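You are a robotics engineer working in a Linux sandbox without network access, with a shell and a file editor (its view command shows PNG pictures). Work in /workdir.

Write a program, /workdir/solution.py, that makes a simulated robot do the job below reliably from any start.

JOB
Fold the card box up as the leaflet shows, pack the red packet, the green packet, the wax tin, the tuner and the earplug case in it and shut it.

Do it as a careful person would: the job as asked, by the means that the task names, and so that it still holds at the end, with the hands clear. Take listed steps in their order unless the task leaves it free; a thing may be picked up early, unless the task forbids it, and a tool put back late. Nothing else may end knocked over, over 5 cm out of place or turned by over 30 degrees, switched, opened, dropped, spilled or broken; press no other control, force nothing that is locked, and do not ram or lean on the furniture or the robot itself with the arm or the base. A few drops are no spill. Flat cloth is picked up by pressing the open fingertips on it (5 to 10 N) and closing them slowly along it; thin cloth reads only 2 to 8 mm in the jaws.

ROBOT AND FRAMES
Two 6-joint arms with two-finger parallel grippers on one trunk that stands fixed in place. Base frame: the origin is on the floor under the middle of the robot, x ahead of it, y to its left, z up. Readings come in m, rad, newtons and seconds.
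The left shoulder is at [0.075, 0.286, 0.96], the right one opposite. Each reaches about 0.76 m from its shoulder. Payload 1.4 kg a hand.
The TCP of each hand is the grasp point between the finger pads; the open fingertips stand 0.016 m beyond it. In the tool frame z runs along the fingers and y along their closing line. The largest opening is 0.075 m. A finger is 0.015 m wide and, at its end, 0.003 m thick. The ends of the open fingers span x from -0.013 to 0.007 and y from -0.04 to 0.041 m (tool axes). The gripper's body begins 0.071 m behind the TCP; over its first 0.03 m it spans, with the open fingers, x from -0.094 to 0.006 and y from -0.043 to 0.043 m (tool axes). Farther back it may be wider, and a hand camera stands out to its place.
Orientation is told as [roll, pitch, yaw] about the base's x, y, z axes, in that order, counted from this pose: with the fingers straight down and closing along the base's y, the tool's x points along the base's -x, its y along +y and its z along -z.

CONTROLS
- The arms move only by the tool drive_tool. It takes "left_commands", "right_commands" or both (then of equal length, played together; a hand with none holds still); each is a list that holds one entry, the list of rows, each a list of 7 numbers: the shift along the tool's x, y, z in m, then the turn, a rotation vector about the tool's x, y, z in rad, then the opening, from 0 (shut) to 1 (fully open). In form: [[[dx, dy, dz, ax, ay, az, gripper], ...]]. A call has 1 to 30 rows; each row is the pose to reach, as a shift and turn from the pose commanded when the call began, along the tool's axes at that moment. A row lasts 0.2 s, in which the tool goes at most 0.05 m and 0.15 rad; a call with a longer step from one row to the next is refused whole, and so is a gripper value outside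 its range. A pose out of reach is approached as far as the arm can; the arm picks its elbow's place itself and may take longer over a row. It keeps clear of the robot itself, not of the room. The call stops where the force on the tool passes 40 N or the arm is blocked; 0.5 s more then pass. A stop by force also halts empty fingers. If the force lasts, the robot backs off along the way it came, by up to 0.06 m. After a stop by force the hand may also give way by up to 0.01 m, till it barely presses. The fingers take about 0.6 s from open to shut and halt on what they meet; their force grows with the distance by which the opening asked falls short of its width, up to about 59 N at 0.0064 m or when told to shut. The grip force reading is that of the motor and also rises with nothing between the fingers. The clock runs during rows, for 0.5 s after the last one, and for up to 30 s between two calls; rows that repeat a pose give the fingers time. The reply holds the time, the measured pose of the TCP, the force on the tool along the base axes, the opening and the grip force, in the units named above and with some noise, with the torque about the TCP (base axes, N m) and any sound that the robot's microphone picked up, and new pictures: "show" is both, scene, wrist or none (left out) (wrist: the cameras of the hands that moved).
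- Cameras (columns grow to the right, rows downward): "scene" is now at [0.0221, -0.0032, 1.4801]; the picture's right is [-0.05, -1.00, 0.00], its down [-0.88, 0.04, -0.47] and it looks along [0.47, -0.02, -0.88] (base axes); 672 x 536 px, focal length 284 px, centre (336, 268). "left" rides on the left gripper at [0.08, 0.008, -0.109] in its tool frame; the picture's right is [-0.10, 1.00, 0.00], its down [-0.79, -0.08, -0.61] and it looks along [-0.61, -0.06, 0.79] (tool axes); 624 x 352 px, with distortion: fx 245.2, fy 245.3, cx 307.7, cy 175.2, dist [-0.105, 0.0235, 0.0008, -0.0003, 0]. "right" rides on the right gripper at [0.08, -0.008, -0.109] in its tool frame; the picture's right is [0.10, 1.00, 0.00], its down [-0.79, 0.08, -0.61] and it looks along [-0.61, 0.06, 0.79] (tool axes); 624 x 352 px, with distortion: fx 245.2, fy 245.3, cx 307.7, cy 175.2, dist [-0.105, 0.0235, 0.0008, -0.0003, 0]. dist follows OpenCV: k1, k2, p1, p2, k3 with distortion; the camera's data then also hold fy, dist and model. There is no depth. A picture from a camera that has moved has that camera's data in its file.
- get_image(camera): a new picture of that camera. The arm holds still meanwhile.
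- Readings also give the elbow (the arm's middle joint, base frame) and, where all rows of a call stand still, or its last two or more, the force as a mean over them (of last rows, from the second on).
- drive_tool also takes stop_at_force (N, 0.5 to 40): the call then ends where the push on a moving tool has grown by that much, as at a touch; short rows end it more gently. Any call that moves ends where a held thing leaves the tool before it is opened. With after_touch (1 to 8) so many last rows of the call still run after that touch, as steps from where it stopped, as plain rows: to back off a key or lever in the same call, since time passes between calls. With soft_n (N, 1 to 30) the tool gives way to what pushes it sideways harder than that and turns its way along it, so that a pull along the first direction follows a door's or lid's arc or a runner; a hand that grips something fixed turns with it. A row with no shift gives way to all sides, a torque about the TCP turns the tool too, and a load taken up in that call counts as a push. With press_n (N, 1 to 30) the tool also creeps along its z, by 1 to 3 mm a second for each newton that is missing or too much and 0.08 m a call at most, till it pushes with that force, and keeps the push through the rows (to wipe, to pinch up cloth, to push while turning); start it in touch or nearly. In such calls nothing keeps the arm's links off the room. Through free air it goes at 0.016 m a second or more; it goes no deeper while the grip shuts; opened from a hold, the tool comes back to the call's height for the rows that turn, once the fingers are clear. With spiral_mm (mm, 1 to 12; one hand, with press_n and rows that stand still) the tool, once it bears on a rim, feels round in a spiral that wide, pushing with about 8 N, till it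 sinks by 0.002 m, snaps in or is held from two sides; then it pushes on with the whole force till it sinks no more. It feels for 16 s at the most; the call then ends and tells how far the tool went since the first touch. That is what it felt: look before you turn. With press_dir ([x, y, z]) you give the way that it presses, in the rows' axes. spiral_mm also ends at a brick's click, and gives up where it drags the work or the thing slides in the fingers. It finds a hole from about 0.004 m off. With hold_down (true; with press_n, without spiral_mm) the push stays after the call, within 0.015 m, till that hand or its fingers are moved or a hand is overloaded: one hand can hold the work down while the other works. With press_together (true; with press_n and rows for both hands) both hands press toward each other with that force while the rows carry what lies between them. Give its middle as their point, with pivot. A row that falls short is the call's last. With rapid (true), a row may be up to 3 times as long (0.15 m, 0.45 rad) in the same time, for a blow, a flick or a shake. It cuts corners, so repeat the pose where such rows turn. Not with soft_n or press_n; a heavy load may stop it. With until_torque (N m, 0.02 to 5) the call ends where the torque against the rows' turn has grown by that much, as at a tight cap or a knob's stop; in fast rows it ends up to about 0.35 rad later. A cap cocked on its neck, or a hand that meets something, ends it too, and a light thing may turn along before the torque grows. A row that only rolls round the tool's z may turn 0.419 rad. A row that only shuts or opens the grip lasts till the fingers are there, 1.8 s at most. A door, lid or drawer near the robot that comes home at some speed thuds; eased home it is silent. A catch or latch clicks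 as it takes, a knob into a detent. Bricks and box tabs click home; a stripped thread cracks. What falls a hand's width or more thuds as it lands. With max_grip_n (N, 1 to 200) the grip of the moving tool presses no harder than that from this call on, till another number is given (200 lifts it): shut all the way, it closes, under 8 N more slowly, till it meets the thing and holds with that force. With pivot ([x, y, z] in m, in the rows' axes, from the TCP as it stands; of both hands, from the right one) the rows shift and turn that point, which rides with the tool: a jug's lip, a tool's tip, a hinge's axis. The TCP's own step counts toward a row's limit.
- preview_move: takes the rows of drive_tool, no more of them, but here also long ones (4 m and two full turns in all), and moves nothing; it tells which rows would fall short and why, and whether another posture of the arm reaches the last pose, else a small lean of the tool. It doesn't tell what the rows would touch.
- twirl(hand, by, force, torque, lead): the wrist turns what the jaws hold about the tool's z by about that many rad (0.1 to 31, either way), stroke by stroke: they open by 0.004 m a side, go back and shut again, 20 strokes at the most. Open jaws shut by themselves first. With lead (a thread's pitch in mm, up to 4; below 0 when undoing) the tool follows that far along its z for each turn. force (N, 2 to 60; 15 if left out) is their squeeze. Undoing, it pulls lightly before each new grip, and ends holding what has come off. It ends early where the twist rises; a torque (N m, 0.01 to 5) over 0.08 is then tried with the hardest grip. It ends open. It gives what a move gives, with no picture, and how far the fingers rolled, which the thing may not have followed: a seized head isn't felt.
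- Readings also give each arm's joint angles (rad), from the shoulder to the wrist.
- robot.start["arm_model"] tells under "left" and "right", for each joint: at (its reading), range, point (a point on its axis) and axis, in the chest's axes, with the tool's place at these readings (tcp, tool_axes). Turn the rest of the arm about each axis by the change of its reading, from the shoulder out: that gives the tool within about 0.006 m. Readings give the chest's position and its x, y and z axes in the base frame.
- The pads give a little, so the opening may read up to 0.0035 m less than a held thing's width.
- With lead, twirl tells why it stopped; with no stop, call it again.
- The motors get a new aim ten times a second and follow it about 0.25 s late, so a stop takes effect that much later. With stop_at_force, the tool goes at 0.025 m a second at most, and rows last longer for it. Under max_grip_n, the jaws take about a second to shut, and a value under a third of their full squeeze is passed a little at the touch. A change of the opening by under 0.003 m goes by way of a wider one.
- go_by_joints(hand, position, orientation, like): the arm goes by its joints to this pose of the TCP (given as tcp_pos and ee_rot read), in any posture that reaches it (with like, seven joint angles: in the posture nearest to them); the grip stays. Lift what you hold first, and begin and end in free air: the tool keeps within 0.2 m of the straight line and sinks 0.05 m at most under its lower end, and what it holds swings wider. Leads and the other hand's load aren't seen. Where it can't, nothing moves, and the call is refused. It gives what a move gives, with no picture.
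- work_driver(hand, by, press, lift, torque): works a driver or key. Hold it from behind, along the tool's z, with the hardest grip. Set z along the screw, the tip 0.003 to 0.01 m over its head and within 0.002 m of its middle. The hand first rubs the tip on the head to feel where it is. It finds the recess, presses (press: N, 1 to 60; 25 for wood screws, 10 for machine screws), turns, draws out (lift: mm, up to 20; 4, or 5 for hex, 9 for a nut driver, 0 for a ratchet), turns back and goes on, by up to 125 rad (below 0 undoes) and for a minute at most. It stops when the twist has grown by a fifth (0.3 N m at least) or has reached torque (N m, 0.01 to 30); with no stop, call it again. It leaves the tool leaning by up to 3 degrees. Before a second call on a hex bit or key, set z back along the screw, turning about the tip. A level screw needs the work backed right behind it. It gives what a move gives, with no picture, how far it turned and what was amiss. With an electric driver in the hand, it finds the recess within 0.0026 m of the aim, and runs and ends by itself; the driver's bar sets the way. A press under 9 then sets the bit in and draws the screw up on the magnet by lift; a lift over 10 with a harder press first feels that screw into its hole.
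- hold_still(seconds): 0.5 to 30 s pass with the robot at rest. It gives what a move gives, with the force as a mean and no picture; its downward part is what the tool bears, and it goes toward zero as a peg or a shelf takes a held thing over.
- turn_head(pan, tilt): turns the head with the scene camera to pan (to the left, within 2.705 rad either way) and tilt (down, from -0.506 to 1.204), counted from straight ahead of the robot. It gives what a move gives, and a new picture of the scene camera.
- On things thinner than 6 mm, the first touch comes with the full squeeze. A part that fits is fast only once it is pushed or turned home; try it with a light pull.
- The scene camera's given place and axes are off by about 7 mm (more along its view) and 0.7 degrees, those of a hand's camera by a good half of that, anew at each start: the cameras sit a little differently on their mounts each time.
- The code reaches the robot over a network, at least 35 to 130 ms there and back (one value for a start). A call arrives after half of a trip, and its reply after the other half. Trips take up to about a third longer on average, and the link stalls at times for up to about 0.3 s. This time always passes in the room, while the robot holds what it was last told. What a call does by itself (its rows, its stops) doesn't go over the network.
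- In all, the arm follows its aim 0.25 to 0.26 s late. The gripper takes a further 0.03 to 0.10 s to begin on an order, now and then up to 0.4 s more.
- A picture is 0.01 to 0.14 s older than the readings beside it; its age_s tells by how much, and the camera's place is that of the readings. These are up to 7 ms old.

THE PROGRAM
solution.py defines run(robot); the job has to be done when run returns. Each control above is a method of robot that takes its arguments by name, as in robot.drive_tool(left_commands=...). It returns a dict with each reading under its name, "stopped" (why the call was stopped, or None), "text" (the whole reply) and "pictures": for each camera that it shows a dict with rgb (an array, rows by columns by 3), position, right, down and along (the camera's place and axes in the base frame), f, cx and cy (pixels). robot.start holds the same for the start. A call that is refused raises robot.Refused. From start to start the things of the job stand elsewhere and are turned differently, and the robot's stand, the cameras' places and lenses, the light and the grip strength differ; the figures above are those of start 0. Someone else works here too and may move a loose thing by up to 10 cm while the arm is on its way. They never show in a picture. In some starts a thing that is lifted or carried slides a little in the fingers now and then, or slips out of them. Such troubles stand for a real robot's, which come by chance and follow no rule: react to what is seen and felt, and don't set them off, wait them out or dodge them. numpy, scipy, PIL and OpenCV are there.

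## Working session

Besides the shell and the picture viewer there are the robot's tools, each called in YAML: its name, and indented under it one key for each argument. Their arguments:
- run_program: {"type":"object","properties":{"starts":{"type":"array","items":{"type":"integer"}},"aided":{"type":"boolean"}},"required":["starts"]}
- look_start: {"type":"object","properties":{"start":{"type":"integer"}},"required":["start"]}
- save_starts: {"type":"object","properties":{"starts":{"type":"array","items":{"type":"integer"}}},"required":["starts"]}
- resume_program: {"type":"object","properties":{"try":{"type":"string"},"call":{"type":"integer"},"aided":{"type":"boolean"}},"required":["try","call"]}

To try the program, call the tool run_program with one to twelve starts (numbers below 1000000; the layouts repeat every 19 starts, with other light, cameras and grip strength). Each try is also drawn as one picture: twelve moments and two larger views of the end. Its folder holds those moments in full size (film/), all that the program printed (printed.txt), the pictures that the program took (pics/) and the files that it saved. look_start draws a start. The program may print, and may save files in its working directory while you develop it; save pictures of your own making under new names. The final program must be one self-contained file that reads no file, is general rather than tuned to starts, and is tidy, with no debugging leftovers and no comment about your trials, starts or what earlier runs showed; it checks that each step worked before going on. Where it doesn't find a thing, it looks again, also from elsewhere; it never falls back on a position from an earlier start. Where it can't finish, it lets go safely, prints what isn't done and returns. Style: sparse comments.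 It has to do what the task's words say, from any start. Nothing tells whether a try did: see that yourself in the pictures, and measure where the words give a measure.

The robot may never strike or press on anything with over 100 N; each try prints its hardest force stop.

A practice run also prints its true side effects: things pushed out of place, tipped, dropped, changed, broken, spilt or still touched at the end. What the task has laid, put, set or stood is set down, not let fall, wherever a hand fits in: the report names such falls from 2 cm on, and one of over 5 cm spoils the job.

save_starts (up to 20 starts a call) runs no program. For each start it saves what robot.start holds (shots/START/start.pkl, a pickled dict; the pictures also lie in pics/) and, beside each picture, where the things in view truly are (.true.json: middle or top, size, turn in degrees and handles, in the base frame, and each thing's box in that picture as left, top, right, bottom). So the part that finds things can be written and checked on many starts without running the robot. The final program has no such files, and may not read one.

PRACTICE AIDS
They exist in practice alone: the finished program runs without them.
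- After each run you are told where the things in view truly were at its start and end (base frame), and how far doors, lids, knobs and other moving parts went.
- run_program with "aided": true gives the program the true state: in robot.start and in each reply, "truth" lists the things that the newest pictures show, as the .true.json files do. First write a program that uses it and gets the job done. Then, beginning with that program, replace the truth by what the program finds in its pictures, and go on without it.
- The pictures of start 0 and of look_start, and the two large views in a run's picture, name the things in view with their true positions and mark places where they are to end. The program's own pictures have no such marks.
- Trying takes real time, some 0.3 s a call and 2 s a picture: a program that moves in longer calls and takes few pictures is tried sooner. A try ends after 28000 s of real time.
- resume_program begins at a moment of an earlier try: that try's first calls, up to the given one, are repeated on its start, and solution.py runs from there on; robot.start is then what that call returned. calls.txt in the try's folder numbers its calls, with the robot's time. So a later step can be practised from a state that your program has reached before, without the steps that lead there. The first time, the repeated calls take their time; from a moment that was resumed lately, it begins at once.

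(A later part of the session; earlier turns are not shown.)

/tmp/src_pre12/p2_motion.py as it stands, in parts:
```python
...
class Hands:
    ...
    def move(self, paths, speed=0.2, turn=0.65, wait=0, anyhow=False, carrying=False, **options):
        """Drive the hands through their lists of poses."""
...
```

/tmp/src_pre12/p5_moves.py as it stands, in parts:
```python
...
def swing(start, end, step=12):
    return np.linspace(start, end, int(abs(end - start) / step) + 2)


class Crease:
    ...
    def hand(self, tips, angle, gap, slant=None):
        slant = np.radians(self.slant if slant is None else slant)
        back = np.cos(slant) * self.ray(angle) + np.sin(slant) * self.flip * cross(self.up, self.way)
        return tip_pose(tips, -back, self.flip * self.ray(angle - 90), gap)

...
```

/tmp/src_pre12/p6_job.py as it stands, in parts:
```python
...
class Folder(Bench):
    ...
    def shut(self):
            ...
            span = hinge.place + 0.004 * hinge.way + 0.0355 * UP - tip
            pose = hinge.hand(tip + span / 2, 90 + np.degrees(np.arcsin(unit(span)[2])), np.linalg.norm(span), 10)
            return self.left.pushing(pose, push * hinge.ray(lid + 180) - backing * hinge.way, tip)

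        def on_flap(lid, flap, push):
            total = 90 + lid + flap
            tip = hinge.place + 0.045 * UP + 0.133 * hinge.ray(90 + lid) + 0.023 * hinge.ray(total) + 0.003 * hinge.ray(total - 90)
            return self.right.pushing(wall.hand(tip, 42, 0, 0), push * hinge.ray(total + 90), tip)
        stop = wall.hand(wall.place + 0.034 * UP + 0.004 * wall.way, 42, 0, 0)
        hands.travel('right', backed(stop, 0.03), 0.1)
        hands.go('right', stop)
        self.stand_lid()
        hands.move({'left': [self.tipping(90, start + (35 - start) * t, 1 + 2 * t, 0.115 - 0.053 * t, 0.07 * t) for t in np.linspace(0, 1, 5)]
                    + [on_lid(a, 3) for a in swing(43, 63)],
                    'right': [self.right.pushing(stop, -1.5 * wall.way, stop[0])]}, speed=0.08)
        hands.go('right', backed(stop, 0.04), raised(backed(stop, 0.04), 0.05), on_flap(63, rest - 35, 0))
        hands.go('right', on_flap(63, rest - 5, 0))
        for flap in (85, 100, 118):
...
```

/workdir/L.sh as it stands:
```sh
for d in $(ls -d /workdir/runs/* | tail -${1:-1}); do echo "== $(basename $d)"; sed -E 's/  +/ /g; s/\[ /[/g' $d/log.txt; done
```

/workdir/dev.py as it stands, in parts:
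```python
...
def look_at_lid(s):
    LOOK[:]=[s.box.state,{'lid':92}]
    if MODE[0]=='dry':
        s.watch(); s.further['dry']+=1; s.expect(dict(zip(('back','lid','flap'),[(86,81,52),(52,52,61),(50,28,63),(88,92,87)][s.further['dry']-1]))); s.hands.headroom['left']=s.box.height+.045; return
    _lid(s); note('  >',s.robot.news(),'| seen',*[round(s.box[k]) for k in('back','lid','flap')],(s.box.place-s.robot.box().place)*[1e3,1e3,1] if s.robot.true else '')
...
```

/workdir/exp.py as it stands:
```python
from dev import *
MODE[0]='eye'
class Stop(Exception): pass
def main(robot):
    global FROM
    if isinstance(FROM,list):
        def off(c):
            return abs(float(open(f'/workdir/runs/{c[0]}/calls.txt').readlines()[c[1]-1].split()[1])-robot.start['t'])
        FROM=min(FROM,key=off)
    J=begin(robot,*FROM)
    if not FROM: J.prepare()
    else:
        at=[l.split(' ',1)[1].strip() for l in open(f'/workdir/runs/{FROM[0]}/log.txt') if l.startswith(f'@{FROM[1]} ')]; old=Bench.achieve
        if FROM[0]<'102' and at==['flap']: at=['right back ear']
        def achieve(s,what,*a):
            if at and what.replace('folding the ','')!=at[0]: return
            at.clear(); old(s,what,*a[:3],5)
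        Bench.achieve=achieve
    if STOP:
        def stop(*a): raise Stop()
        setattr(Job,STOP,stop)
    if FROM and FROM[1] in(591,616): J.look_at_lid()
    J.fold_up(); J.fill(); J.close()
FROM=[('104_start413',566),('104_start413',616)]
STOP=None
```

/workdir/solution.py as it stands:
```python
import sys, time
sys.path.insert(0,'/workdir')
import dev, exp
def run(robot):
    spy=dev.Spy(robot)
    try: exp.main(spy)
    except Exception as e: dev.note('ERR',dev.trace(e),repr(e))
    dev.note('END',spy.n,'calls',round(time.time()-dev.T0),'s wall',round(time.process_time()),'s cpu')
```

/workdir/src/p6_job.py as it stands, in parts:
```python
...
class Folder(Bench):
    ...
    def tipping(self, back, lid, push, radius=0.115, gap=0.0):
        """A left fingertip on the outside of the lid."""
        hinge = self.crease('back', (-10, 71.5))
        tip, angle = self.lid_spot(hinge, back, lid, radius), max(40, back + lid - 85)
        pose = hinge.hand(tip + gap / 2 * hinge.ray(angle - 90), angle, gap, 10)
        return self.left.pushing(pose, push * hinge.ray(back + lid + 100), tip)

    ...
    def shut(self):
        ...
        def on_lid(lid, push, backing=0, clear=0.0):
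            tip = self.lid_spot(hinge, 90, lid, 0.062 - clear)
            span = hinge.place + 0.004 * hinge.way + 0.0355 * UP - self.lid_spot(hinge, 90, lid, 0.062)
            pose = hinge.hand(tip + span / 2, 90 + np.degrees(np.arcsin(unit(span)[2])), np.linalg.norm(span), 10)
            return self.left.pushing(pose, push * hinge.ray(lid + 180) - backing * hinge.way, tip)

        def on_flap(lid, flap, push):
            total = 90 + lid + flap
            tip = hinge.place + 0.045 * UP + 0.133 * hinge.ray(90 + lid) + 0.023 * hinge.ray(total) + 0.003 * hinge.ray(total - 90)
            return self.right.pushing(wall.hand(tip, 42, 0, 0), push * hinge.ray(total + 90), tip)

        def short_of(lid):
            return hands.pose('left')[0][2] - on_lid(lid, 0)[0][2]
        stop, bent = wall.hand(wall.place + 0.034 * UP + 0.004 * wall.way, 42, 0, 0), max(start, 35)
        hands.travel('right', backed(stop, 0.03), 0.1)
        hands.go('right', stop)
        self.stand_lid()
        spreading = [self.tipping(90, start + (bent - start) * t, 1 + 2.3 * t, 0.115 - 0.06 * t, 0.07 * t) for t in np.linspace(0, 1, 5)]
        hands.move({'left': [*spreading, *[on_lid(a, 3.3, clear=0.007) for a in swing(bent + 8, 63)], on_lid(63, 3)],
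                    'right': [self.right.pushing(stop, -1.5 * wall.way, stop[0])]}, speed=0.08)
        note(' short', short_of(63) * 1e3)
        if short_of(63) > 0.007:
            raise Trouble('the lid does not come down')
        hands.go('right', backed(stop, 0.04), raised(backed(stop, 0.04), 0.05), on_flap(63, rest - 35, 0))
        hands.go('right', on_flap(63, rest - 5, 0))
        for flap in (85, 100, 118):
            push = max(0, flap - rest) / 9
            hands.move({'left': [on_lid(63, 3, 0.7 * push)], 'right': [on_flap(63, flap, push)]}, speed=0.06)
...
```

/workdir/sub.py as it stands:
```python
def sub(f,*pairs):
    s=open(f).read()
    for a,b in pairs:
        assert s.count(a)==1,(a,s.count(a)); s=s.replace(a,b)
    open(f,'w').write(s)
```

```bash
cd /workdir; sh L.sh 2; for d in $(ls -d runs/* | tail -2); do cut -c1-180 $d/trace.txt | head -50; echo; done
```

```text
== 105_start413
@567 shutting the lid
 short -1.23
 pushed back=89 lid=68 flap=111
 short -2.05
 > lbe=89 lid=95 flap=84 | seen 92 92 87 [0.5 6.5 -0.1]
END 588 calls 1674 s wall 8 s cpu
== 106_start413
 > | seen 86 81 53 [1.9 -0.8 -0.2]
@621 shutting the lid
 > back=51 lid=53 | seen 49 53 56 [2. -2.1 0.1]
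@627 shutting the lid
 short 13.24
TROUBLE the lid does not come down ['achieve:32', 'shut:492']
 > x=363 back=53 | seen 51 55 57 [1.8 -1.6 0.1]
@643 shutting the lid
 short -2.24
 pushed y=139 back=84 lid=73 flap=110
 short -2.11
 > back=87 lid=95 flap=84 | seen 90 92 87 [2. 1.6 1.7]
END 664 calls 311 s wall 12 s cpu
568 shut:484 r(-8,-97,58) e(2,1,2) F(1,0,3) g0.0/25 x=349 y=132 yaw=-6 front=89 rfe=90 top=92 rs=90 inner=87 lfe=90 back=39 rbe=89 ls=90 lbe=96 lw=88 flap=69 rw=88
569 shut:485 r(-8,-76,36) e(2,-0,0) F(-4,-4,3) g0.0/25 
570 stand_lid:417 l(-10,261,109) e(-0,4,1) F(1,2,0) g0.1/38 
571 stand_lid:418 l(-10,71,160) e(2,3,-2) F(3,3,0) g0.1/37 lid=6
572 shut:488 l(-10,46,55) e(4,-1,3) F(2,2,0) g70.3/0 r(-8,-73,38) e(1,-2,-1) F(-1,-2,0) g0.0/25 back=91 lid=65
573 shut:493 r(-9,-68,108) e(1,2,2) F(-3,-2,2) g0.0/25 rbe=93
574 shut:494 r(-10,-67,97) e(0,0,3) F(-1,-2,-0) g0.0/25 
575 shut:497 l(-10,45,55) e(5,1,2) F(0,1,-0) g70.1/0 r(-10,-60,91) e(0,0,2) F(1,-1,0) g0.0/25 
576 shut:497 l(-10,45,55) e(5,4,1) F(1,2,0) g70.1/0 r(-10,-57,87) e(-0,-7,-2) F(-1,-5,1) g0.0/25 rbe=90 flap=86
577 shut:497 l(-10,45,55) e(6,8,-1) F(-0,5,2) g70.1/1 r(-10,-50,86) e(-2,-16,-14) F(3,-4,1) g0.0/25 lid=68 flap=111
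578 shut:500 l(-10,45,51) e(10,9,3) F(-2,7,4) g70.2/0 r(-9,-52,71) e(-2,-16,-17) F(-1,-5,0) g0.0/25 back=87 lid=77
579 shut:500 l(-10,44,46) e(9,8,4) F(1,5,2) g68.7/0 r(-9,-56,52) e(-3,-20,-20) F(-0,-4,1) g0.0/25 lbe=89 lid=86 flap=106
580 shut:504 l(-10,45,45) e(8,-3,5) F(0,-0,3) g68.8/0 r(-9,-109,94) e(1,2,-1) F(1,2,-2) g0.0/25 flap=90
581 shut:506 l(-11,45,41) e(6,-3,5) F(-1,0,3) g67.1/0 lid=95
583 shut:510 l(-33,63,158) e(-2,1,-1) F(0,-0,-1) g74.1/0 flap=84
584 watch:52 r(-44,-284,187) e(0,1,0) F(1,2,1) g75.1/0 
585 watch:52 l(-83,289,169) e(1,1,3) F(-1,-3,-0) g74.1/0 

620 find_goods:42 r(35,-616,196) e(3,1,2) F(0,1,-0) g74.3/0 x=356 y=149 yaw=-8 front=89 rfe=90 top=92 rs=90 inner=87 lfe=90 back=86 rbe=89 ls=90 lbe=89 lw=88 lid=81 flap=52 rw=88
622 free_lid:459 r(3,-106,62) e(3,1,2) F(-1,-2,2) g0.0/16 
623 free_lid:460 r(1,-52,172) e(1,4,-2) F(-0,-0,-1) g0.0/16 back=51 lid=53
624 watch:52 r(-37,-304,187) e(2,2,0) F(1,0,0) g75.2/0 
628 shut:484 r(-8,-100,56) e(2,-2,1) F(-3,-2,1) g0.0/30 
629 shut:485 r(-10,-77,37) e(1,-1,2) F(2,0,-2) g0.0/30 
630 stand_lid:417 l(-10,96,207) e(0,3,2) F(-3,-2,1) g0.0/37 
631 stand_lid:418 l(-5,-25,121) e(7,-3,8) F(1,0,4) g0.0/38 x=364 y=136 yaw=-11 lid=63
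632 shut:488 l(-10,44,70) e(4,-2,18) F(0,4,12) g70.0/0 r(-8,-76,35) e(1,-5,-5) F(0,-1,0) g0.0/30 y=144 back=85
633 recover:41 r(-9,-84,29) e(-1,-7,-6) F(0,-2,1) g19.8/0 
634 recover:41 r(-10,-105,61) e(-2,1,-1) F(4,2,-3) g20.2/0 
635 recover:41 r(-9,-107,108) e(-1,-1,-4) F(1,1,-2) g20.2/0 
636 recover:41 l(-9,43,73) e(1,-1,3) F(0,0,2) g74.7/0 
637 recover:41 l(-18,65,102) e(-2,-1,-0) F(-0,-1,-1) g74.8/0 back=66 lid=60
638 recover:41 l(-19,66,149) e(-2,-1,-3) F(-1,-1,-3) g74.8/0 back=54 lid=56
639 recover:41 r(-40,-303,187) e(1,1,1) F(-2,-1,-3) g74.8/0 
640 recover:41 l(-97,267,168) e(0,-1,2) F(1,1,1) g74.8/0 
644 shut:484 r(-9,-99,58) e(1,-1,2) F(-2,-4,3) g0.0/29 
645 shut:485 r(-10,-75,36) e(-0,0,1) F(-3,-3,4) g0.0/29 
646 stand_lid:417 l(-10,83,207) e(-0,3,1) F(-2,-1,1) g0.2/40 
647 stand_lid:418 l(-7,-26,121) e(5,-2,11) F(2,-0,3) g0.2/40 y=136 lid=63
648 shut:488 l(-16,47,54) e(-1,1,3) F(-1,2,0) g69.9/0 r(-9,-76,35) e(-1,-5,-5) F(-0,-1,1) g0.0/29 back=84 lid=73
649 shut:493 r(-8,-70,113) e(2,-0,1) F(-4,-4,2) g0.0/29 
650 shut:494 r(-8,-69,102) e(2,0,3) F(-0,0,1) g0.0/29 
651 shut:497 l(-15,44,54) e(1,4,0) F(4,3,1) g70.5/1 r(-12,-61,89) e(-1,-2,1) F(-1,-3,2) g0.0/29 flap=62
652 shut:497 l(-16,44,54) e(2,8,-1) F(0,3,-0) g70.5/1 r(-12,-58,87) e(-2,-11,-6) F(0,-3,4) g0.0/29 flap=81
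653 shut:497 l(-16,44,54) e(3,12,-3) F(-3,5,2) g70.5/1 r(-10,-51,86) e(-3,-23,-20) F(-2,-9,-0) g0.0/29 flap=110
654 shut:500 l(-15,44,51) e(7,13,3) F(2,6,4) g69.9/0 r(-9,-52,74) e(-2,-22,-22) F(1,-4,1) g0.0/28 yaw=-8 lid=78 flap=114
655 shut:500 l(-15,43,46) e(6,12,4) F(3,6,2) g69.4/1 r(-8,-53,54) e(-4,-24,-27) F(0,-7,-2) g0.0/28 y=143 lid=86 flap=117
656 shut:504 l(-15,45,45) e(3,-2,5) F(1,0,2) g68.9/0 r(-9,-110,94) e(1,1,-1) F(1,2,-1) g0.0/29 back=87 flap=90
657 shut:506 l(-15,45,40) e(2,-2,4) F(-0,2,4) g67.3/0 lid=95
659 shut:510 l(-33,61,157) e(-2,-1,-2) F(-2,1,-3) g74.2/0 flap=84
660 watch:52 r(-41,-298,187) e(2,2,0) F(1,1,1) g75.0/0 
661 watch:52 l(-110,270,169) e(0,-1,3) F(0,-1,2) g74.2/0 
```

```bash
cd /workdir; python - <<'E'
from sub import sub
sub('src/p6_job.py',
("""        stop, bent = wall.hand(wall.place + 0.034 * UP + 0.004 * wall.way, 42, 0, 0), max(start, 35)
""","""        stop = wall.hand(wall.place + 0.034 * UP + 0.004 * wall.way, 42, 0, 0)
"""),
("""        spreading = [self.tipping(90, start + (bent - start) * t, 1 + 2.3 * t, 0.115 - 0.06 * t, 0.07 * t) for t in np.linspace(0, 1, 5)]
        hands.move({'left': [*spreading, *[on_lid(a, 3.3, clear=0.007) for a in swing(bent + 8, 63)], on_lid(63, 3)],
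""","""        # The rear finger comes down clear of the hinge before it closes up to the back wall.
        bent, clear = max(start, 35), np.interp(start, (5, 55), (0.007, 0.016))
        spreading = [self.tipping(90, *step) for step in np.linspace((start, 1, 0.115, 0), (bent, 3.3, 0.062 - clear, 0.07), 5)]
        hands.move({'left': [*spreading, *[on_lid(a, 3.3, 0, clear) for a in swing(bent + 8, 63)], on_lid(63, 3)],
"""))
E
python sweep.py 2 7 d-8 d8
```

```text
7: OFF -13.   6. -10. raise_back:424 | ok 371
2: ok 373
d-8: ok 371
d8: ok 377
```

resume_program:
  try: "104_start413"
  call: 616
  aided: true

```text
start 413: the program ran to its end; ended at 1738 s after 48 calls; force stops 0; side effects: none; picture: runs/107_start413/film.png
truly, at the start (base frame, m): card box middle [0.35, 0.199, 0.721], turned -63.0 degrees; red packet middle [0.359, -0.051, 0.734], turned -24.0 degrees; card box inside top [0.352, 0.2, 0.723], turned -63.0 degrees; green packet middle [0.44, -0.087, 0.734], turned -24.0 degrees; wax tin middle [0.329, -0.114, 0.734], turned -24.0 degrees; tuner middle [0.411, -0.151, 0.734], turned -24.0 degrees; earplug case middle [0.343, -0.195, 0.734], turned -24.0 degrees; card box front wall middle [0.267, 0.156, 0.721], turned to -0.0 degrees (shut 90.0, open 0.0); card box right front ear middle [0.317, 0.054, 0.721], turned to -0.0 degrees (shut 90.0, open 0.0); card box wall top middle [0.244, 0.144, 0.721], turned to -0.0 degrees (shut 90.0, open 0.0); card box right side middle [0.403, 0.098, 0.721], turned to 0.0 degrees (shut 90.0, open 0.0); card box inner wall middle [0.221, 0.132, 0.721], turned to 0.0 degrees (shut 90.0, open 0.0); card box left front ear middle [0.212, 0.256, 0.721], turned to -0.0 degrees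 (shut 90.0, open 0.0); card box back wall middle [0.434, 0.243, 0.721], turned to -0.0 degrees (shut 90.0, open 0.0); card box right back ear middle [0.486, 0.141, 0.721], turned to 0.0 degrees (shut 90.0, open 0.0); card box left side middle [0.298, 0.301, 0.721], turned to 0.0 degrees (shut 90.0, open 0.0)
truly, at the end (base frame, m): card box inside top [0.368, 0.146, 0.723], turned -7.0 degrees; goods tray middle [0.37, -0.132, 0.726], turned -24.0 degrees; card box back wall middle [0.377, 0.217, 0.744], turned to 87.4 degrees (shut 90.0, open 0.0); card box wall top middle [0.359, 0.077, 0.766], turned to 92.2 degrees (shut 90.0, open 0.0); card box front wall middle [0.358, 0.073, 0.744], turned to 89.4 degrees (shut 90.0, open 0.0); card box inner wall middle [0.359, 0.08, 0.744], turned to 86.9 degrees (shut 90.0, open 0.0); card box lid flap middle [0.36, 0.085, 0.742], turned to 84.1 degrees (shut 90.0, open 0.0); card box left side middle [0.277, 0.157, 0.744], turned to 90.6 degrees (shut 90.0, open 0.0); card box lid middle [0.369, 0.152, 0.763], turned to 95.5 degrees (shut 90.0, open 0.0); card box right side middle [0.458, 0.133, 0.744], turned to 90.8 degrees (shut 90.0, open 0.0); orange t-shirt middle [0.648, 0.622, 0.755], its own corners (two of the hem, then the upper outer ends) [[0.653, 0.702, 0.722], [0.671, 0.627, 0.721], [0.55, 0.605, 0.721], [0.721, 0.682, 0.723]], the middle of its top edge [0.596, 0.53, 0.722], 17% lying open
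truly, parts that move: card box front wall turns from 90 (shut) to 0 (open) degrees: -0 at the start, -0 to 89.4 on the way, 89.4 at the end; card box right front ear turns from 90 (shut) to 0 (open) degrees: -0 at the start, -0 to -0 on the way, -0 at the end; card box wall top turns from 90 (shut) to 0 (open) degrees: -0 at the start, -0 to 92.2 on the way, 92.2 at the end; card box right side turns from 90 (shut) to 0 (open) degrees: 0 at the start, 0 to 90.8 on the way, 90.8 at the end; card box inner wall turns from 90 (shut) to 0 (open) degrees: 0 at the start, 0 to 87 on the way, 86.9 at the end; card box left front ear turns from 90 (shut) to 0 (open) degrees: -0 at the start, -0 to -0 on the way, -0 at the end; card box back wall turns from 90 (shut) to 0 (open) degrees: -0 at the start, -0 to 87.7 on the way, 87.4 at the end; card box right back ear turns from 90 (shut) to 0 (open) degrees: 0 at the start, 0 to 89.5 on the way, 89.4 at the end
shutting the lid: the lid does not come down
```

```bash
cd /workdir; sh L.sh 1; for d in $(ls -d runs/* | tail -1); do cut -c1-180 $d/trace.txt | sed -n 5,20p; echo; done
```

```text
== 107_start413
 > | seen 86 81 53 [2.4 -0.5 -0.1]
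@621 shutting the lid
 > back=51 lid=53 | seen 49 53 55 [2. -1.4 -0.2]
@627 shutting the lid
 short 13.27
TROUBLE the lid does not come down ['achieve:32', 'shut:494']
 > back=53 | seen 50 57 54 [2.4 -1.1 0. ]
@643 shutting the lid
 short -4.0
 pushed x=367 y=140 back=84 lid=73 flap=112
 short -1.78
 > back=87 lid=96 flap=84 | seen 90 92 87 [0.2 4.9 -0.5]
END 664 calls 142 s wall 11 s cpu
628 shut:484 r(-9,-99,55) e(1,-2,-0) F(0,-1,2) g0.0/30 
629 shut:485 r(-9,-77,37) e(1,-1,2) F(-2,-3,3) g0.0/29 
630 stand_lid:417 l(-9,95,208) e(1,3,3) F(1,1,1) g0.1/37 
631 stand_lid:418 l(-7,-24,119) e(4,-2,6) F(4,3,1) g0.1/37 y=139 lid=63
632 shut:490 l(-8,44,70) e(6,-2,18) F(1,3,10) g69.5/0 r(-7,-75,37) e(2,-4,-3) F(-1,-1,1) g0.0/30 y=147 back=86
633 recover:41 r(-8,-82,32) e(-1,-6,-5) F(-1,-2,1) g19.8/0 
634 recover:41 r(-7,-103,62) e(1,1,-1) F(2,2,-2) g19.9/0 
635 recover:41 r(-7,-106,110) e(0,-1,-4) F(-1,1,-3) g19.9/0 
636 recover:41 l(-8,43,74) e(0,-1,3) F(-1,1,2) g75.1/0 
637 recover:41 l(-16,66,102) e(-1,-1,-0) F(-1,-0,-2) g75.1/0 back=66 lid=60
638 recover:41 l(-17,67,148) e(-2,-0,-4) F(-0,-0,-1) g75.1/0 back=54 lid=56
639 recover:41 r(-38,-304,188) e(1,1,1) F(2,1,2) g75.1/0 
640 recover:41 l(-98,266,168) e(1,-1,2) F(1,1,2) g75.1/0 
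644 shut:484 r(-10,-99,57) e(0,-1,2) F(-1,-1,3) g0.0/29 
645 shut:485 r(-11,-76,36) e(-1,-0,0) F(-3,-3,2) g0.0/29 
646 stand_lid:417 l(-10,81,207) e(0,2,2) F(2,3,1) g0.0/39 
```

```bash
cd /workdir; sed -i 's/(5, 55), (0.007, 0.016))/(5, 55), (0.007, 0.027))/' src/p6_job.py; python sweep.py 2 7 d-8 d8
```

```text
7: OFF -13.   6. -10. raise_back:424 | ok 371
2: ok 373
d-8: ok 371
d8: ok 377
```

resume_program:
  try: "104_start413"
  call: 616
  aided: true

```text
start 413: the program ran to its end; ended at 1706 s after 32 calls; force stops 0; side effects: none; picture: runs/108_start413/film.png
truly, at the start (base frame, m): card box middle [0.35, 0.199, 0.721], turned -63.0 degrees; red packet middle [0.359, -0.051, 0.734], turned -24.0 degrees; card box inside top [0.352, 0.2, 0.723], turned -63.0 degrees; green packet middle [0.44, -0.087, 0.734], turned -24.0 degrees; wax tin middle [0.329, -0.114, 0.734], turned -24.0 degrees; tuner middle [0.411, -0.151, 0.734], turned -24.0 degrees; earplug case middle [0.343, -0.195, 0.734], turned -24.0 degrees; card box front wall middle [0.267, 0.156, 0.721], turned to -0.0 degrees (shut 90.0, open 0.0); card box right front ear middle [0.317, 0.054, 0.721], turned to -0.0 degrees (shut 90.0, open 0.0); card box wall top middle [0.244, 0.144, 0.721], turned to -0.0 degrees (shut 90.0, open 0.0); card box right side middle [0.403, 0.098, 0.721], turned to 0.0 degrees (shut 90.0, open 0.0); card box inner wall middle [0.221, 0.132, 0.721], turned to 0.0 degrees (shut 90.0, open 0.0); card box left front ear middle [0.212, 0.256, 0.721], turned to -0.0 degrees (shut 90.0, open 0.0); card box back wall middle [0.434, 0.243, 0.721], turned to -0.0 degrees (shut 90.0, open 0.0); card box right back ear middle [0.486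, 0.141, 0.721], turned to 0.0 degrees (shut 90.0, open 0.0); card box left side middle [0.298, 0.301, 0.721], turned to 0.0 degrees (shut 90.0, open 0.0)
truly, at the end (base frame, m): card box inside top [0.36, 0.149, 0.723], turned -8.0 degrees; goods tray middle [0.37, -0.132, 0.726], turned -24.0 degrees; card box back wall middle [0.37, 0.219, 0.744], turned to 87.3 degrees (shut 90.0, open 0.0); card box wall top middle [0.35, 0.079, 0.766], turned to 92.1 degrees (shut 90.0, open 0.0); card box front wall middle [0.349, 0.076, 0.744], turned to 89.4 degrees (shut 90.0, open 0.0); card box inner wall middle [0.35, 0.083, 0.744], turned to 86.9 degrees (shut 90.0, open 0.0); card box lid flap middle [0.351, 0.088, 0.742], turned to 84.3 degrees (shut 90.0, open 0.0); card box left side middle [0.269, 0.16, 0.744], turned to 90.5 degrees (shut 90.0, open 0.0); card box lid middle [0.361, 0.154, 0.763], turned to 95.3 degrees (shut 90.0, open 0.0); card box right side middle [0.45, 0.134, 0.744], turned to 90.5 degrees (shut 90.0, open 0.0); orange t-shirt middle [0.648, 0.622, 0.755], its own corners (two of the hem, then the upper outer ends) [[0.653, 0.702, 0.722], [0.671, 0.627, 0.721], [0.55, 0.605, 0.721], [0.721, 0.682, 0.723]], the middle of its top edge [0.596, 0.53, 0.722], 17% lying open
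truly, parts that move: card box front wall turns from 90 (shut) to 0 (open) degrees: -0 at the start, -0 to 89.4 on the way, 89.4 at the end; card box right front ear turns from 90 (shut) to 0 (open) degrees: -0 at the start, -0 to -0 on the way, -0 at the end; card box wall top turns from 90 (shut) to 0 (open) degrees: -0 at the start, -0 to 92.1 on the way, 92.1 at the end; card box right side turns from 90 (shut) to 0 (open) degrees: 0 at the start, 0 to 90.6 on the way, 90.5 at the end; card box inner wall turns from 90 (shut) to 0 (open) degrees: 0 at the start, 0 to 87 on the way, 86.9 at the end; card box left front ear turns from 90 (shut) to 0 (open) degrees: -0 at the start, -0 to -0 on the way, -0 at the end; card box back wall turns from 90 (shut) to 0 (open) degrees: -0 at the start, -0 to 87.4 on the way, 87.3 at the end; card box right back ear turns from 90 (shut) to 0 (open) degrees: 0 at the start, 0 to 89.4 on the way, 89.4 at the end
```

```bash
cd /workdir; sh L.sh 1; for d in $(ls -d runs/* | tail -1); do cut -c1-180 $d/trace.txt | sed -n 5,12p; echo; done; cat src/p5b_push.py src/p7_goods.py; sed -n 140,220p src/p4_vision.py; cat build.py
```

```text
== 108_start413
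 > | seen 86 81 53 [2.3 -0.7 -0. ]
@621 shutting the lid
 > back=50 lid=52 | seen 49 53 56 [1.8 -1.4 -0.4]
@627 shutting the lid
 short -4.46
 pushed back=84 lid=73 flap=110
 short -1.8
 > back=87 lid=95 flap=84 | seen 91 92 87 [1.5 5.1 -0. ]
END 648 calls 105 s wall 9 s cpu
628 shut:484 r(-9,-100,55) e(1,-2,-0) F(-3,-4,4) g0.0/30 
629 shut:485 r(-10,-77,37) e(1,-1,1) F(-2,-3,2) g0.0/30 
630 stand_lid:417 l(-9,99,207) e(1,3,2) F(-1,0,1) g0.0/37 
631 stand_lid:418 l(-10,-25,120) e(2,-3,6) F(-2,1,1) g0.0/37 y=140 lid=63
632 shut:490 l(-12,48,52) e(2,2,0) F(2,1,-1) g69.8/0 r(-8,-76,37) e(0,-5,-3) F(-1,-1,1) g0.0/30 back=87 lid=72
633 shut:495 r(-9,-70,114) e(1,-0,1) F(-4,-5,2) g0.0/30 
634 shut:496 r(-10,-70,101) e(1,-0,1) F(0,0,2) g0.0/30 
635 shut:499 l(-13,44,54) e(3,5,-0) F(0,1,-0) g69.9/0 r(-11,-62,89) e(-0,-4,1) F(0,-2,0) g0.0/30 flap=60



class Clutter:
    """How far each place of the table is from the other things on it."""

    LOW, HIGH, STEP = vec(0.0, -0.5), vec(1.0, 0.8), 0.005

    def __init__(self, view, box):
        shade = np.log(view.rgb + 25)
        busy = cv2.morphologyEx(shade, cv2.MORPH_GRADIENT, np.ones((3, 3))).max(2)
        taken = np.uint8(view.plan(busy, self.LOW, self.HIGH, self.STEP, TABLE) > 0.25)
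        card = np.zeros_like(taken)
        for _, _, _, outline in PANELS.values():
            cv2.fillPoly(card, [np.int32(self.cells(np.array([box.at(x, y, 0) for x, y in outline * 1000])))], 1)
        taken[cv2.dilate(card, np.ones((7, 7))) > 0] = 0
        taken[:int(TABLE_FROM / self.STEP)] = 0
        self.distance = cv2.distanceTransform(1 - taken, cv2.DIST_L2, 5) * self.STEP

    def cells(self, points):
        return ((points[..., :2] - self.LOW) / self.STEP)[..., ::-1]

    def gap(self, points):
        i, j = (np.clip(np.int32((points[..., k] - self.LOW[k]) / self.STEP), 0, n - 1) for k, n in enumerate(self.distance.shape))
        return self.distance[i, j]

    def crowding(self, places, rim):
        """How much of an outline lies on or near other things when the box is at these places."""
        return np.maximum(0, 1 - self.gap(spread_out(places, rim)) / 0.02).mean(-1)


def spread_out(places, points):
    """Points of the box's frame on the table, for each row of x, y and yaw."""
    flat = (points[..., 0] + 1j * points[..., 1]) * np.exp(1j * np.radians(places[..., 2:]))
    return places[..., None, :2] + np.stack([flat.real, flat.imag], -1)


def pushes():
    """Ways to push the flat blank by an edge: the spot, the way inward, and the places it then goes through."""
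    balance, gyration, found = vec(0, 0.054, 0), 0.132, []
    spots = [((136.5, y), (-1, 0)) for y in (-88, -45, 0, 45, 85)] + [((124.5, 200), (-1, 0)), ((87.5, -148), (-1, 0))]
    spots += [((x, 287), (0, -1)) for x in (12, 50)] + [((x, -167), (0, 1)) for x in (12, 50)]
    for (at, way), s, skew, length in itertools.product(spots, (1, -1), (-0.18, 0.18), (0.025, 0.05, 0.08, 0.12, 0.17, 0.22)):
        spot, inward = vec(s * at[0], at[1], 0) / 1000, vec(s * way[0], way[1], 0)
        force = inward + skew * cross(UP, inward)
        spin = cross(spot - balance, force)[2] / gyration ** 2
        pole = balance + cross(UP, force) / spin
        turns = np.linspace(0, np.degrees(length / np.linalg.norm(spot - pole)) * np.sign(spin), 5)
        found.append((spot, inward, [[*(pole - rz(a) @ pole)[:2], a] for a in turns]))
    return [np.array(part) for part in zip(*found)]


def plan_push(arm, box, clutter):
    """The first of up to three pushes that bring the blank to its first station, as the fingertip's path."""
    spots, inward, steps = pushes()
    places, costs, firsts, best = box.place[None], np.zeros(1), None, (np.inf, 0)
    for _ in range(3):
        ways = np.concatenate([spread_out(places[:, None], steps), places[:, None, None, 2:] + steps[..., 2:]], -1)
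        tips = spread_out(ways[:, :, [0, 0, 1, 2, 3, 4]], (spots[:, None] - inward[:, None] * np.c_[[0.022] + [0.004] * 5])[:, :, None])[..., 0, :]
        reach = np.linalg.norm(tips - arm.root[:2], axis=-1)
        barred = (reach < 0.21) | (reach > 0.57) | (tips[..., 0] < TABLE_FROM) | (clutter.gap(tips) < 0.025)
        barred = barred.any(-1) | ((reach[..., 1:] > 0.46) & (np.diff(reach) > 0.4 * np.linalg.norm(np.diff(tips, axis=2), axis=-1))).any(-1)
        cost = costs[:, None] + 1 + 100 * barred + 25 * clutter.crowding(ways[:, :, 1:], box.rim()).sum(-1)
        cost = (cost + np.maximum(0, np.maximum(200 * (TABLE_FROM + 0.03 - ways[..., 0]), 30 * (ways[..., 1] - 0.3))).max(-1)).ravel()
        if firsts is None:
            paths, firsts = tips[0], np.arange(len(spots))
        else:
            firsts = np.repeat(firsts, len(spots))
        places = ways[:, :, -1].reshape(-1, 3)
        total = cost + np.interp(off_first_station(arm, places), (0, 0.65, 1.2, 12), (0, 0.5, 10, 55))
        order = np.argsort(total)
        best = min(best, (total[order[0]], firsts[order[0]]))
        keep = order[np.sort(np.unique(np.round(places[order] / [0.04, 0.04, 15]), axis=0, return_index=True)[1])[:30]]
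        places, costs, firsts = places[keep], cost[keep], firsts[keep]
    note('plan', best[0]); PLAN[:] = [steps[best[1]]]
    if best[0] > 100:
        raise Trouble('the blank cannot be pushed into place')
    return np.c_[paths[best[1]], np.full(6, TABLE)]


def off_first_station(arm, places):
    """How far the left side's crease is from lying along a ray from the arm, in easy reach; up to 1 will do."""
    spot = spread_out(places, vec(-0.0915, 0.02)[None])[..., 0, :] - arm.root[:2]
    bearing = np.degrees(np.arctan2(spot[..., 1], spot[..., 0]))
    return np.linalg.norm([(np.linalg.norm(spot, axis=-1) - 0.335) / 0.048, (bearing + 13) / 19,
                           wrap(places[..., 2] + 92 - bearing) / 17], 4, axis=0)
PLAN = []  #DEV


# length and width of each thing to pack, and its place in the box (mm)
GOODS = {'red packet': ((56, 40), (-40, 30)), 'green packet': ((50, 34), (36, 32)), 'wax tin': ((44, 44), (2, -28)),
         'tuner': ((48, 30), (54, -27)), 'earplug case': ((40, 40), (-53, -30))}
TALL, FOOT = 0.019, TABLE + 0.004


class Thing:
    """One of the goods, lying flat."""

    def __init__(self, name, place, yaw, score=0.0):
        self.name, self.place, self.yaw, self.score = name, vec(*place[:2], FOOT), yaw, score
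        self.size, self.round = vec(*GOODS[name][0]) / 1000, name == 'wax tin'

    def outline(self, height=TALL):
        a = np.linspace(0, 2 * np.pi, 32, endpoint=False)
        ring = np.c_[np.cos(a), np.sin(a)]
        ring /= np.linalg.norm(ring, 2 if self.round else 10, axis=1, keepdims=True)
        return self.place + height * UP + (ring * self.size / 2) @ rz(self.yaw)[:, :2].T

    def grip(self, heading, lean, gap):
        R = rz(heading) @ ry(-lean) @ DOWN
        return self.place + (0.0045 + 0.0001 * lean) * UP - FINGERTIP * R[:, 2], R, gap

    def lies_in(self, box):
        x, y, _ = ((self.outline() - box.at(0, 2, 0)) @ rz(box['yaw'])).T
        return np.abs(x).max() < 0.088 and np.abs(y).max() < 0.071


def slot(box, name):
    return Thing(name, box.at(*GOODS[name][1], 0), box['yaw'])


def table_colour(view):
    grid = np.mgrid[0.3:0.7:0.01, -0.5:0.5:0.01, TABLE:TABLE + 1].reshape(3, -1).T
    pixels = view.project(grid)
    return np.median(sample(view.rgb, pixels)[view.sees(pixels)], 0)


def likeness(view, grey, name):
    """How much of a thing's colour each pixel has, and the levels that may part it from its surroundings."""
    r, g, b = np.moveaxis(np.log((view.rgb + 10) / (grey + 10)), 2, 0)
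    return {'red packet': (r - g - np.maximum(0, g - b), (0.05, 0.2, 0.35)),
            'green packet': (g - r + np.minimum(0.15, g - b) + np.minimum(0, g + 0.45) / 2, (0.05, 0.15, 0.3)),
            'wax tin': (g - b - np.maximum(0, np.abs(r - g - 0.12) - 0.08), (0.3, 0.45, 0.6)),
            'tuner': (-np.maximum(r, b) - np.maximum(0, r - b), np.arange(0.25, 1.1, 0.1)),
            'earplug case': (np.minimum(r, b) - np.abs(r - g) - np.maximum(0, r - b), (-0.3, -0.15, 0, 0.15, 0.3))}[name]


def find_tray(view):
    low = vec(0.2, -0.6)
    blue = cv2.blur(view.plan(np.where(view.hidden > 0, -0.1, -view.brown), low, (0.8, 0.3), 0.01, TABLE), (15, 15))
    return low + 0.01 * vec(*cv2.minMaxLoc(blue)[3][::-1])


def stencils(eye, thing, step, half):
    """Weights for a plan view: for the thing's colour, against that colour round it, and for its edges."""
    masks = np.zeros((2, 2 * half + 1, 2 * half + 1), np.float32)
    for mask, heights in zip(masks, ([TALL], [TALL, 0])):
        rays = np.vstack([thing.outline(height) for height in heights]) - eye
        corners = (eye + rays * (FOOT + TALL - eye[2]) / rays[:, 2:] - thing.place)[:, 1::-1]
        cv2.fillConvexPoly(mask, cv2.convexHull(np.int32((corners / step + half) * 16)), 1, shift=4)
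    ring = cv2.dilate(masks[1], np.ones((13, 13))) - masks[1]
    v, u = np.gradient(cv2.GaussianBlur(masks.sum(0), (0, 0), 0.9))
    slope = np.hypot(u, v) + 1e-9
    if thing.name == 'tuner':
        # Its display may glare, so its rim and sides count most.
        masks[0] -= 0.8 * (cv2.distanceTransform(np.uint8(masks[0]), cv2.DIST_L2, 3) * step > 0.005)
    return masks[0] / masks[0].sum() - 1.5 * ring / ring.sum(), np.dstack([u * u - v * v, 2 * u * v]) / slope[..., None] / slope.sum()


def match_thing(view, colour, levels, thing, reach, step, turn, by_edges):
    """For each place within reach of a thing: that place, how well the thing fits there, and at which yaw."""
    half, yaws, scores = int(0.066 / step), np.arange(0, 1 if thing.round else 180, turn), []
    low = thing.place[:2] - reach - half * step
    plan, shade = (view.plan(image, low, 2 * thing.place[:2] - low, step, FOOT + TALL) for image in (colour, view.shade))
    field = edge_field(shade) * np.isfinite(plan)[..., None]
    plans = [np.float32(np.nan_to_num(np.clip(0.5 + 6 * (plan - level), 0, 1), nan=0.4)) for level in levels]
    for yaw in yaws:
        area, edges = stencils(view.eye, Thing(thing.name, thing.place, yaw), step, half)
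        scores.append(np.max([cv2.matchTemplate(plan, area, cv2.TM_CCORR) for plan in plans], 0)
                      + by_edges * cv2.matchTemplate(field, edges, cv2.TM_CCORR))
    return low + step * (np.moveaxis(np.indices(scores[0].shape), 0, -1) + half), np.max(scores, 0), yaws[np.argmax(scores, 0)]


def nearest(places, spots):
    return np.min([np.linalg.norm(places - spot[:2], axis=-1) for spot in (vec(9, 9), *spots)], 0)


def find_thing(view, grey, thing, reach, likely, occupied=()):
    """Seek a thing by colour and shape within reach of its place, first of all near the likely spots."""
    colour, levels = likeness(view, grey, thing.name)
    colour[view.hidden > 0] = colour[[0, -1]] = colour[:, [0, -1]] = np.nan
    places, scores, _ = match_thing(view, colour, levels, thing, reach, 0.003, 20, 0.7)
    handicap = np.interp(nearest(places, likely), (0.09, 0.35), (0, 0.35))
    scores, found = (scores - handicap) * (nearest(places, occupied) > 0.022), []
    while len(found) < 4 and scores.max() > 0.3:
        rough = np.unravel_index(scores.argmax(), scores.shape)
        near, fits, yaws = match_thing(view, colour, levels, Thing(thing.name, places[rough], 0), 0.026, 0.001, 4, 2)
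        fits *= nearest(near, occupied) > 0.022
        fine = np.unravel_index(fits.argmax(), fits.shape)
        found.append(Thing(thing.name, near[fine], yaws[fine], fits[fine] - handicap[rough]))
        scores[(np.linalg.norm(places - places[rough], axis=2) < 0.035) | (scores < scores[rough] - 0.35)] = 0
    return max((thing for thing in found if thing.score > 0.6), key=lambda thing: thing.score, default=None)


def clearance(arm, pose, tops):
    """How far a hand that comes down to a pose stays from things with these top edges."""
    p, R, gap = pose
    fingers = np.array([[x, s * (gap / 2 + 0.003 + 0.2 * up), FINGERTIP - up] for up in np.arange(0, 0.062, 0.005)
                        for x in np.linspace(0.006, -0.007 - 0.85 * up, 4) for s in (1, -1)])
    parts = np.vstack([np.c_[fingers @ R.T + p, np.zeros(len(fingers))], arm.spheres(*pose)[[2, 4, 6, 9, 11, 13, 17]]])
    off = parts[:, None, :3] - tops
    off[..., 2] = np.maximum(0, off[..., 2])
    return (np.linalg.norm(off, axis=2).min(1) - parts[:, 3]).min()


def box_tops(box):
    frames = ((box.frame(name), e[:, :3]) for name, e in EDGES.items())
    points = np.vstack([points @ R.T + p for (p, R), points in frames])
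    return points[points[:, 2] > TABLE + 0.025]


def carrying_path(arm, box, thing, goal, pick, put):
    """Hand poses from one grip to the other, low over the table and just over the box's walls."""
    ends = [vec(*at.place[:2], wrap(heading - arm.bearing(at.place)), lean) for at, (heading, lean) in ((thing, pick), (goal, put))]
    path = []
    for t in np.linspace(0, 1, 13):
        x, y, turn, lean = ends[0] + t * (ends[1] - ends[0])
        at = Thing(thing.name, (x + max(0, 0.38 - x) * np.sin(np.pi * t) * min(1, abs(ends[1][1] - ends[0][1]) / 0.2), y), 0)
        outside = (np.abs((at.place - box.at(0, 0, 0)) @ rz(box['yaw']))[:2] - [0.093, 0.073]).max()
        path.append(raised(at.grip(arm.bearing(at.place) + turn, lean, 0), np.interp(outside, (0.06, 0.1), (0.057, 0.034))))
    return path


def plan_packing(arm, box, thing, others, closing):
    """Choose a grip, with its closing line near the given one if any, a carrying path and the pose to let go in."""
    goal = slot(box, thing.name)
    tops = np.vstack([box_tops(box), *(other.outline() for other in others)])

    @functools.cache
    def merit(at, turn, lean, gap):
        pose = at.grip(at.yaw + turn, lean, gap)
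        ease = min(arm.ease(pose), arm.ease(raised(pose, 0.06)))
        return -9 if ease < 0 else min(ease, clearance(arm, pose, tops) / 0.005)
    options = []
    for turn, to, lean, less in itertools.product(range(0, 360, 30 if thing.round else 90), (0, 90), range(0, 51, 5), range(0, 21, 5)):
        width = thing.size[int(turn % 180 == 0)]
        if less <= lean:
            merits = merit(thing, turn, lean, width + 0.016), merit(goal, to, lean - less, width + 0.007)
            cost = 0.003 * lean + 0.02 * less + 30 * (width - thing.size[1]) + 0.3 * (to == 0)
            options.append((min(merits) + 0.2 * max(merits) - cost + 0.2 * rz(thing.yaw + turn)[:, 1] @ closing,
                            width, (thing.yaw + turn, lean), (goal.yaw + to, lean - less)))
    for score, width, pick, put in sorted(options, reverse=True)[:40]:
        path = [thing.grip(*pick, width + 0.016), *carrying_path(arm, box, thing, goal, pick, put), goal.grip(*put, width + 0.007)]
        if min(map(arm.ease, path)) > 0:
            PLAN[:] = [round(float(score), 2), float(width), *np.round([wrap(pick[0] - arm.bearing(thing.place)), pick[1], *put]).tolist()]  #DEV
            return path[0], path[1:-1], path[-1]
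    raise Trouble(f'the {thing.name} is out of reach')
    turns = np.radians(np.arange(-12, 12.1, 1.5))
    view.shift(max((np.r_[0, 0, 0, view.axes @ [a, b, 0]] for a in turns for b in turns), key=contrast))


def gripper_mask(views):
    """The pixels that stay dark in all of a hand's pictures."""
    light = np.median([v.light / np.median(v.light[:150]) for v in views], 0)
    dark = light < (np.percentile(light[170:, 200:420], 25) + np.median(light[60:110, 220:400])) / 2
    _, parts = cv2.connectedComponents(dark.astype(np.uint8))
    gripper = parts == np.bincount(parts[-50:, 225:400][dark[-50:, 225:400]], minlength=1).argmax()
    return cv2.dilate(cv2.morphologyEx(gripper.astype(np.float32), cv2.MORPH_CLOSE, np.ones((25, 25))), np.ones((9, 9)))


def survey_poses(arm, box, count):
    """Varied poses from which the hand's camera sees much of the blank."""
    rng, found = np.random.default_rng(0), []
    for _ in range(1500):
        target = box.at(rng.uniform(-70, 70), rng.uniform(-110, 130), 0)
        R = rz(arm.bearing(target)) @ ry(rng.uniform(-40, 25)) @ rx(rng.uniform(-45, 45)) @ rz(rng.uniform(-100, 100)) @ DOWN
        look, camera = R @ [-0.61, 0, 0.79], R @ [0.08, 0, -0.109]
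        p = target + look * (rng.uniform(0.08, 0.13) + camera[2]) / min(look[2], -0.1) - camera
        if look[2] < -0.55 and arm.joints(p, R)[1] > 0.25 and arm.room(p, R) > 0.045:
            found.append((p, R, OPENING))
            if len(found) == 80:
                break
    if len(found) < count:
        raise Trouble(f'the {arm.name} hand cannot look at the blank')
    joints = np.array([arm.joints(p, R)[0] for p, R, _ in found]) * [1.5, 1.5, 1, 1, 1, 0.6]
    chosen = [0]
    while len(chosen) < count:
        chosen.append(np.linalg.norm(joints[:, None] - joints[chosen], axis=2).min(1).argmax())
    return [found[i] for i in sorted(chosen, key=lambda i: joints[i, 5])]


def fit_arm(arm, sightings):
    """The errors of an arm that explain where its camera was seen to be; strays are left out."""
    def misfit(error):
        parts = [(error - arm.PRIOR) / arm.SPREAD]
        for q, levers, eye, axes, weight in sightings:
            p, R = arm.camera(*arm.placed(q, levers, error), error)
            parts.append(weight @ np.r_[p - eye, cv2.Rodrigues(R @ axes.T)[0][:, 0]])
        return np.concatenate(parts)
    error = arm.error
    while len(sightings) >= 4:
        fit = least_squares(misfit, error, x_scale=0.01, ftol=1e-3)
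        error, off = fit.x, np.sqrt((fit.fun[len(error):].reshape(-1, 6) ** 2).mean(1))
        if off.max() < 2.5:
            note('cal', arm.name, len(off), off.mean(), 'off', np.degrees(fit.x[:6]), 'base', fit.x[6:9] * 1e3, 'sag', fit.x[11:16] * 100, 'cam', fit.x[16:19] * 1e3)
            return error, len(sightings)
        del sightings[off.argmax()]
    raise Trouble(f'the {arm.name} camera does not make out the blank')


def calibrate(hands, h, box):
    """Find an arm's errors from its camera's pictures of the flat blank."""
    arm, shots = hands.arms[h], []
    for pose in survey_poses(arm, box, 11):
        with contextlib.suppress(Trouble):
            hands.travel(h, pose, wait=2)
            shots.append((hands.picture(h), *hands.reading(h)))
    if len(shots) < 6:
        raise Trouble(f'the {h} hand cannot look at the blank')
    arm.hidden = gripper_mask([view for view, _, _ in shots])
    for rough in (True, False):
        sightings = []
        for view, p, R in shots:
            view.hidden, (view.eye, view.axes) = arm.hidden, hands.camera(h, p, R)
            if rough:
                swing_camera(view, box)
            spread = align_camera(view, box, 0.02, 0.1, (24, 16, 10, 6, 4) if rough else (10, 6, 4, 3))
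            if spread is not None:
                q = arm.joints(p, R)[0]
                weight = np.linalg.inv(np.linalg.cholesky(spread + np.diag([0.0005] * 3 + [0.0015] * 3) ** 2))
                sightings.append((q, arm.levers(q), view.eye, view.axes, weight))
        arm.error, count = fit_arm(arm, sightings)
    if count < 7:
        raise Trouble(f'the pictures of the {h} camera disagree')
import glob,re,sys,ast
out=[]
for f in sorted(glob.glob('/workdir/src/p*.py')):
    out+=[l for l in open(f) if not re.match(r'\s*(note|mark)\(',l) and '#DEV' not in l]
s=''.join(out); ast.parse(s)
assert not re.search(r'\b(note|mark|trace)\(|PLAN\b|robot\.(true|news)',s)
open(sys.argv[1] if sys.argv[1:] else '/workdir/solution.py','w').write(s); print(len(out),'lines',max(map(len,out)))
```

```bash
cd /workdir; python - <<'E'
from sub import sub
sub('exp.py',("    if FROM and FROM[1] in(591,616): J.look_at_lid()\n",""),("FROM=[('104_start413',566),('104_start413',616)]\n","FROM=()\n"))
E
python build.py; cp solution.py good/v5.py; rm -rf good/src_v5; cp -r src good/src_v5; python -m pyflakes solution.py 2>&1 | head; python -c "import solution"; grep -n "#" solution.py | cut -c1-170
```

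```text
1765 lines 150
python3.13: No module named pyflakes
73:    # joint offsets, base shift, base tilt, sag of the joints, camera shift, camera turn
203:# place, heading and lean of a parked hand
333:            # After a stop only a move by joints makes the commanded pose known again.
1138:        # A raised lid is dipped while its flaps are bent, so that the box bears on the table.
1248:            # A fingertip on the narrow top strip would leave all of the bend to the next crease.
1264:        # A crease that has given is soft, and too hard a push then slides off the flap.
1446:        # The rear finger comes down clear of the hinge before it closes up to the back wall.
1490:# length and width of each thing to pack, and its place in the box (mm)
1555:        # Its display may glare, so its rim and sides count most.
1690:            # The walls hide packed things in part, so only a plain sighting counts for those.
```

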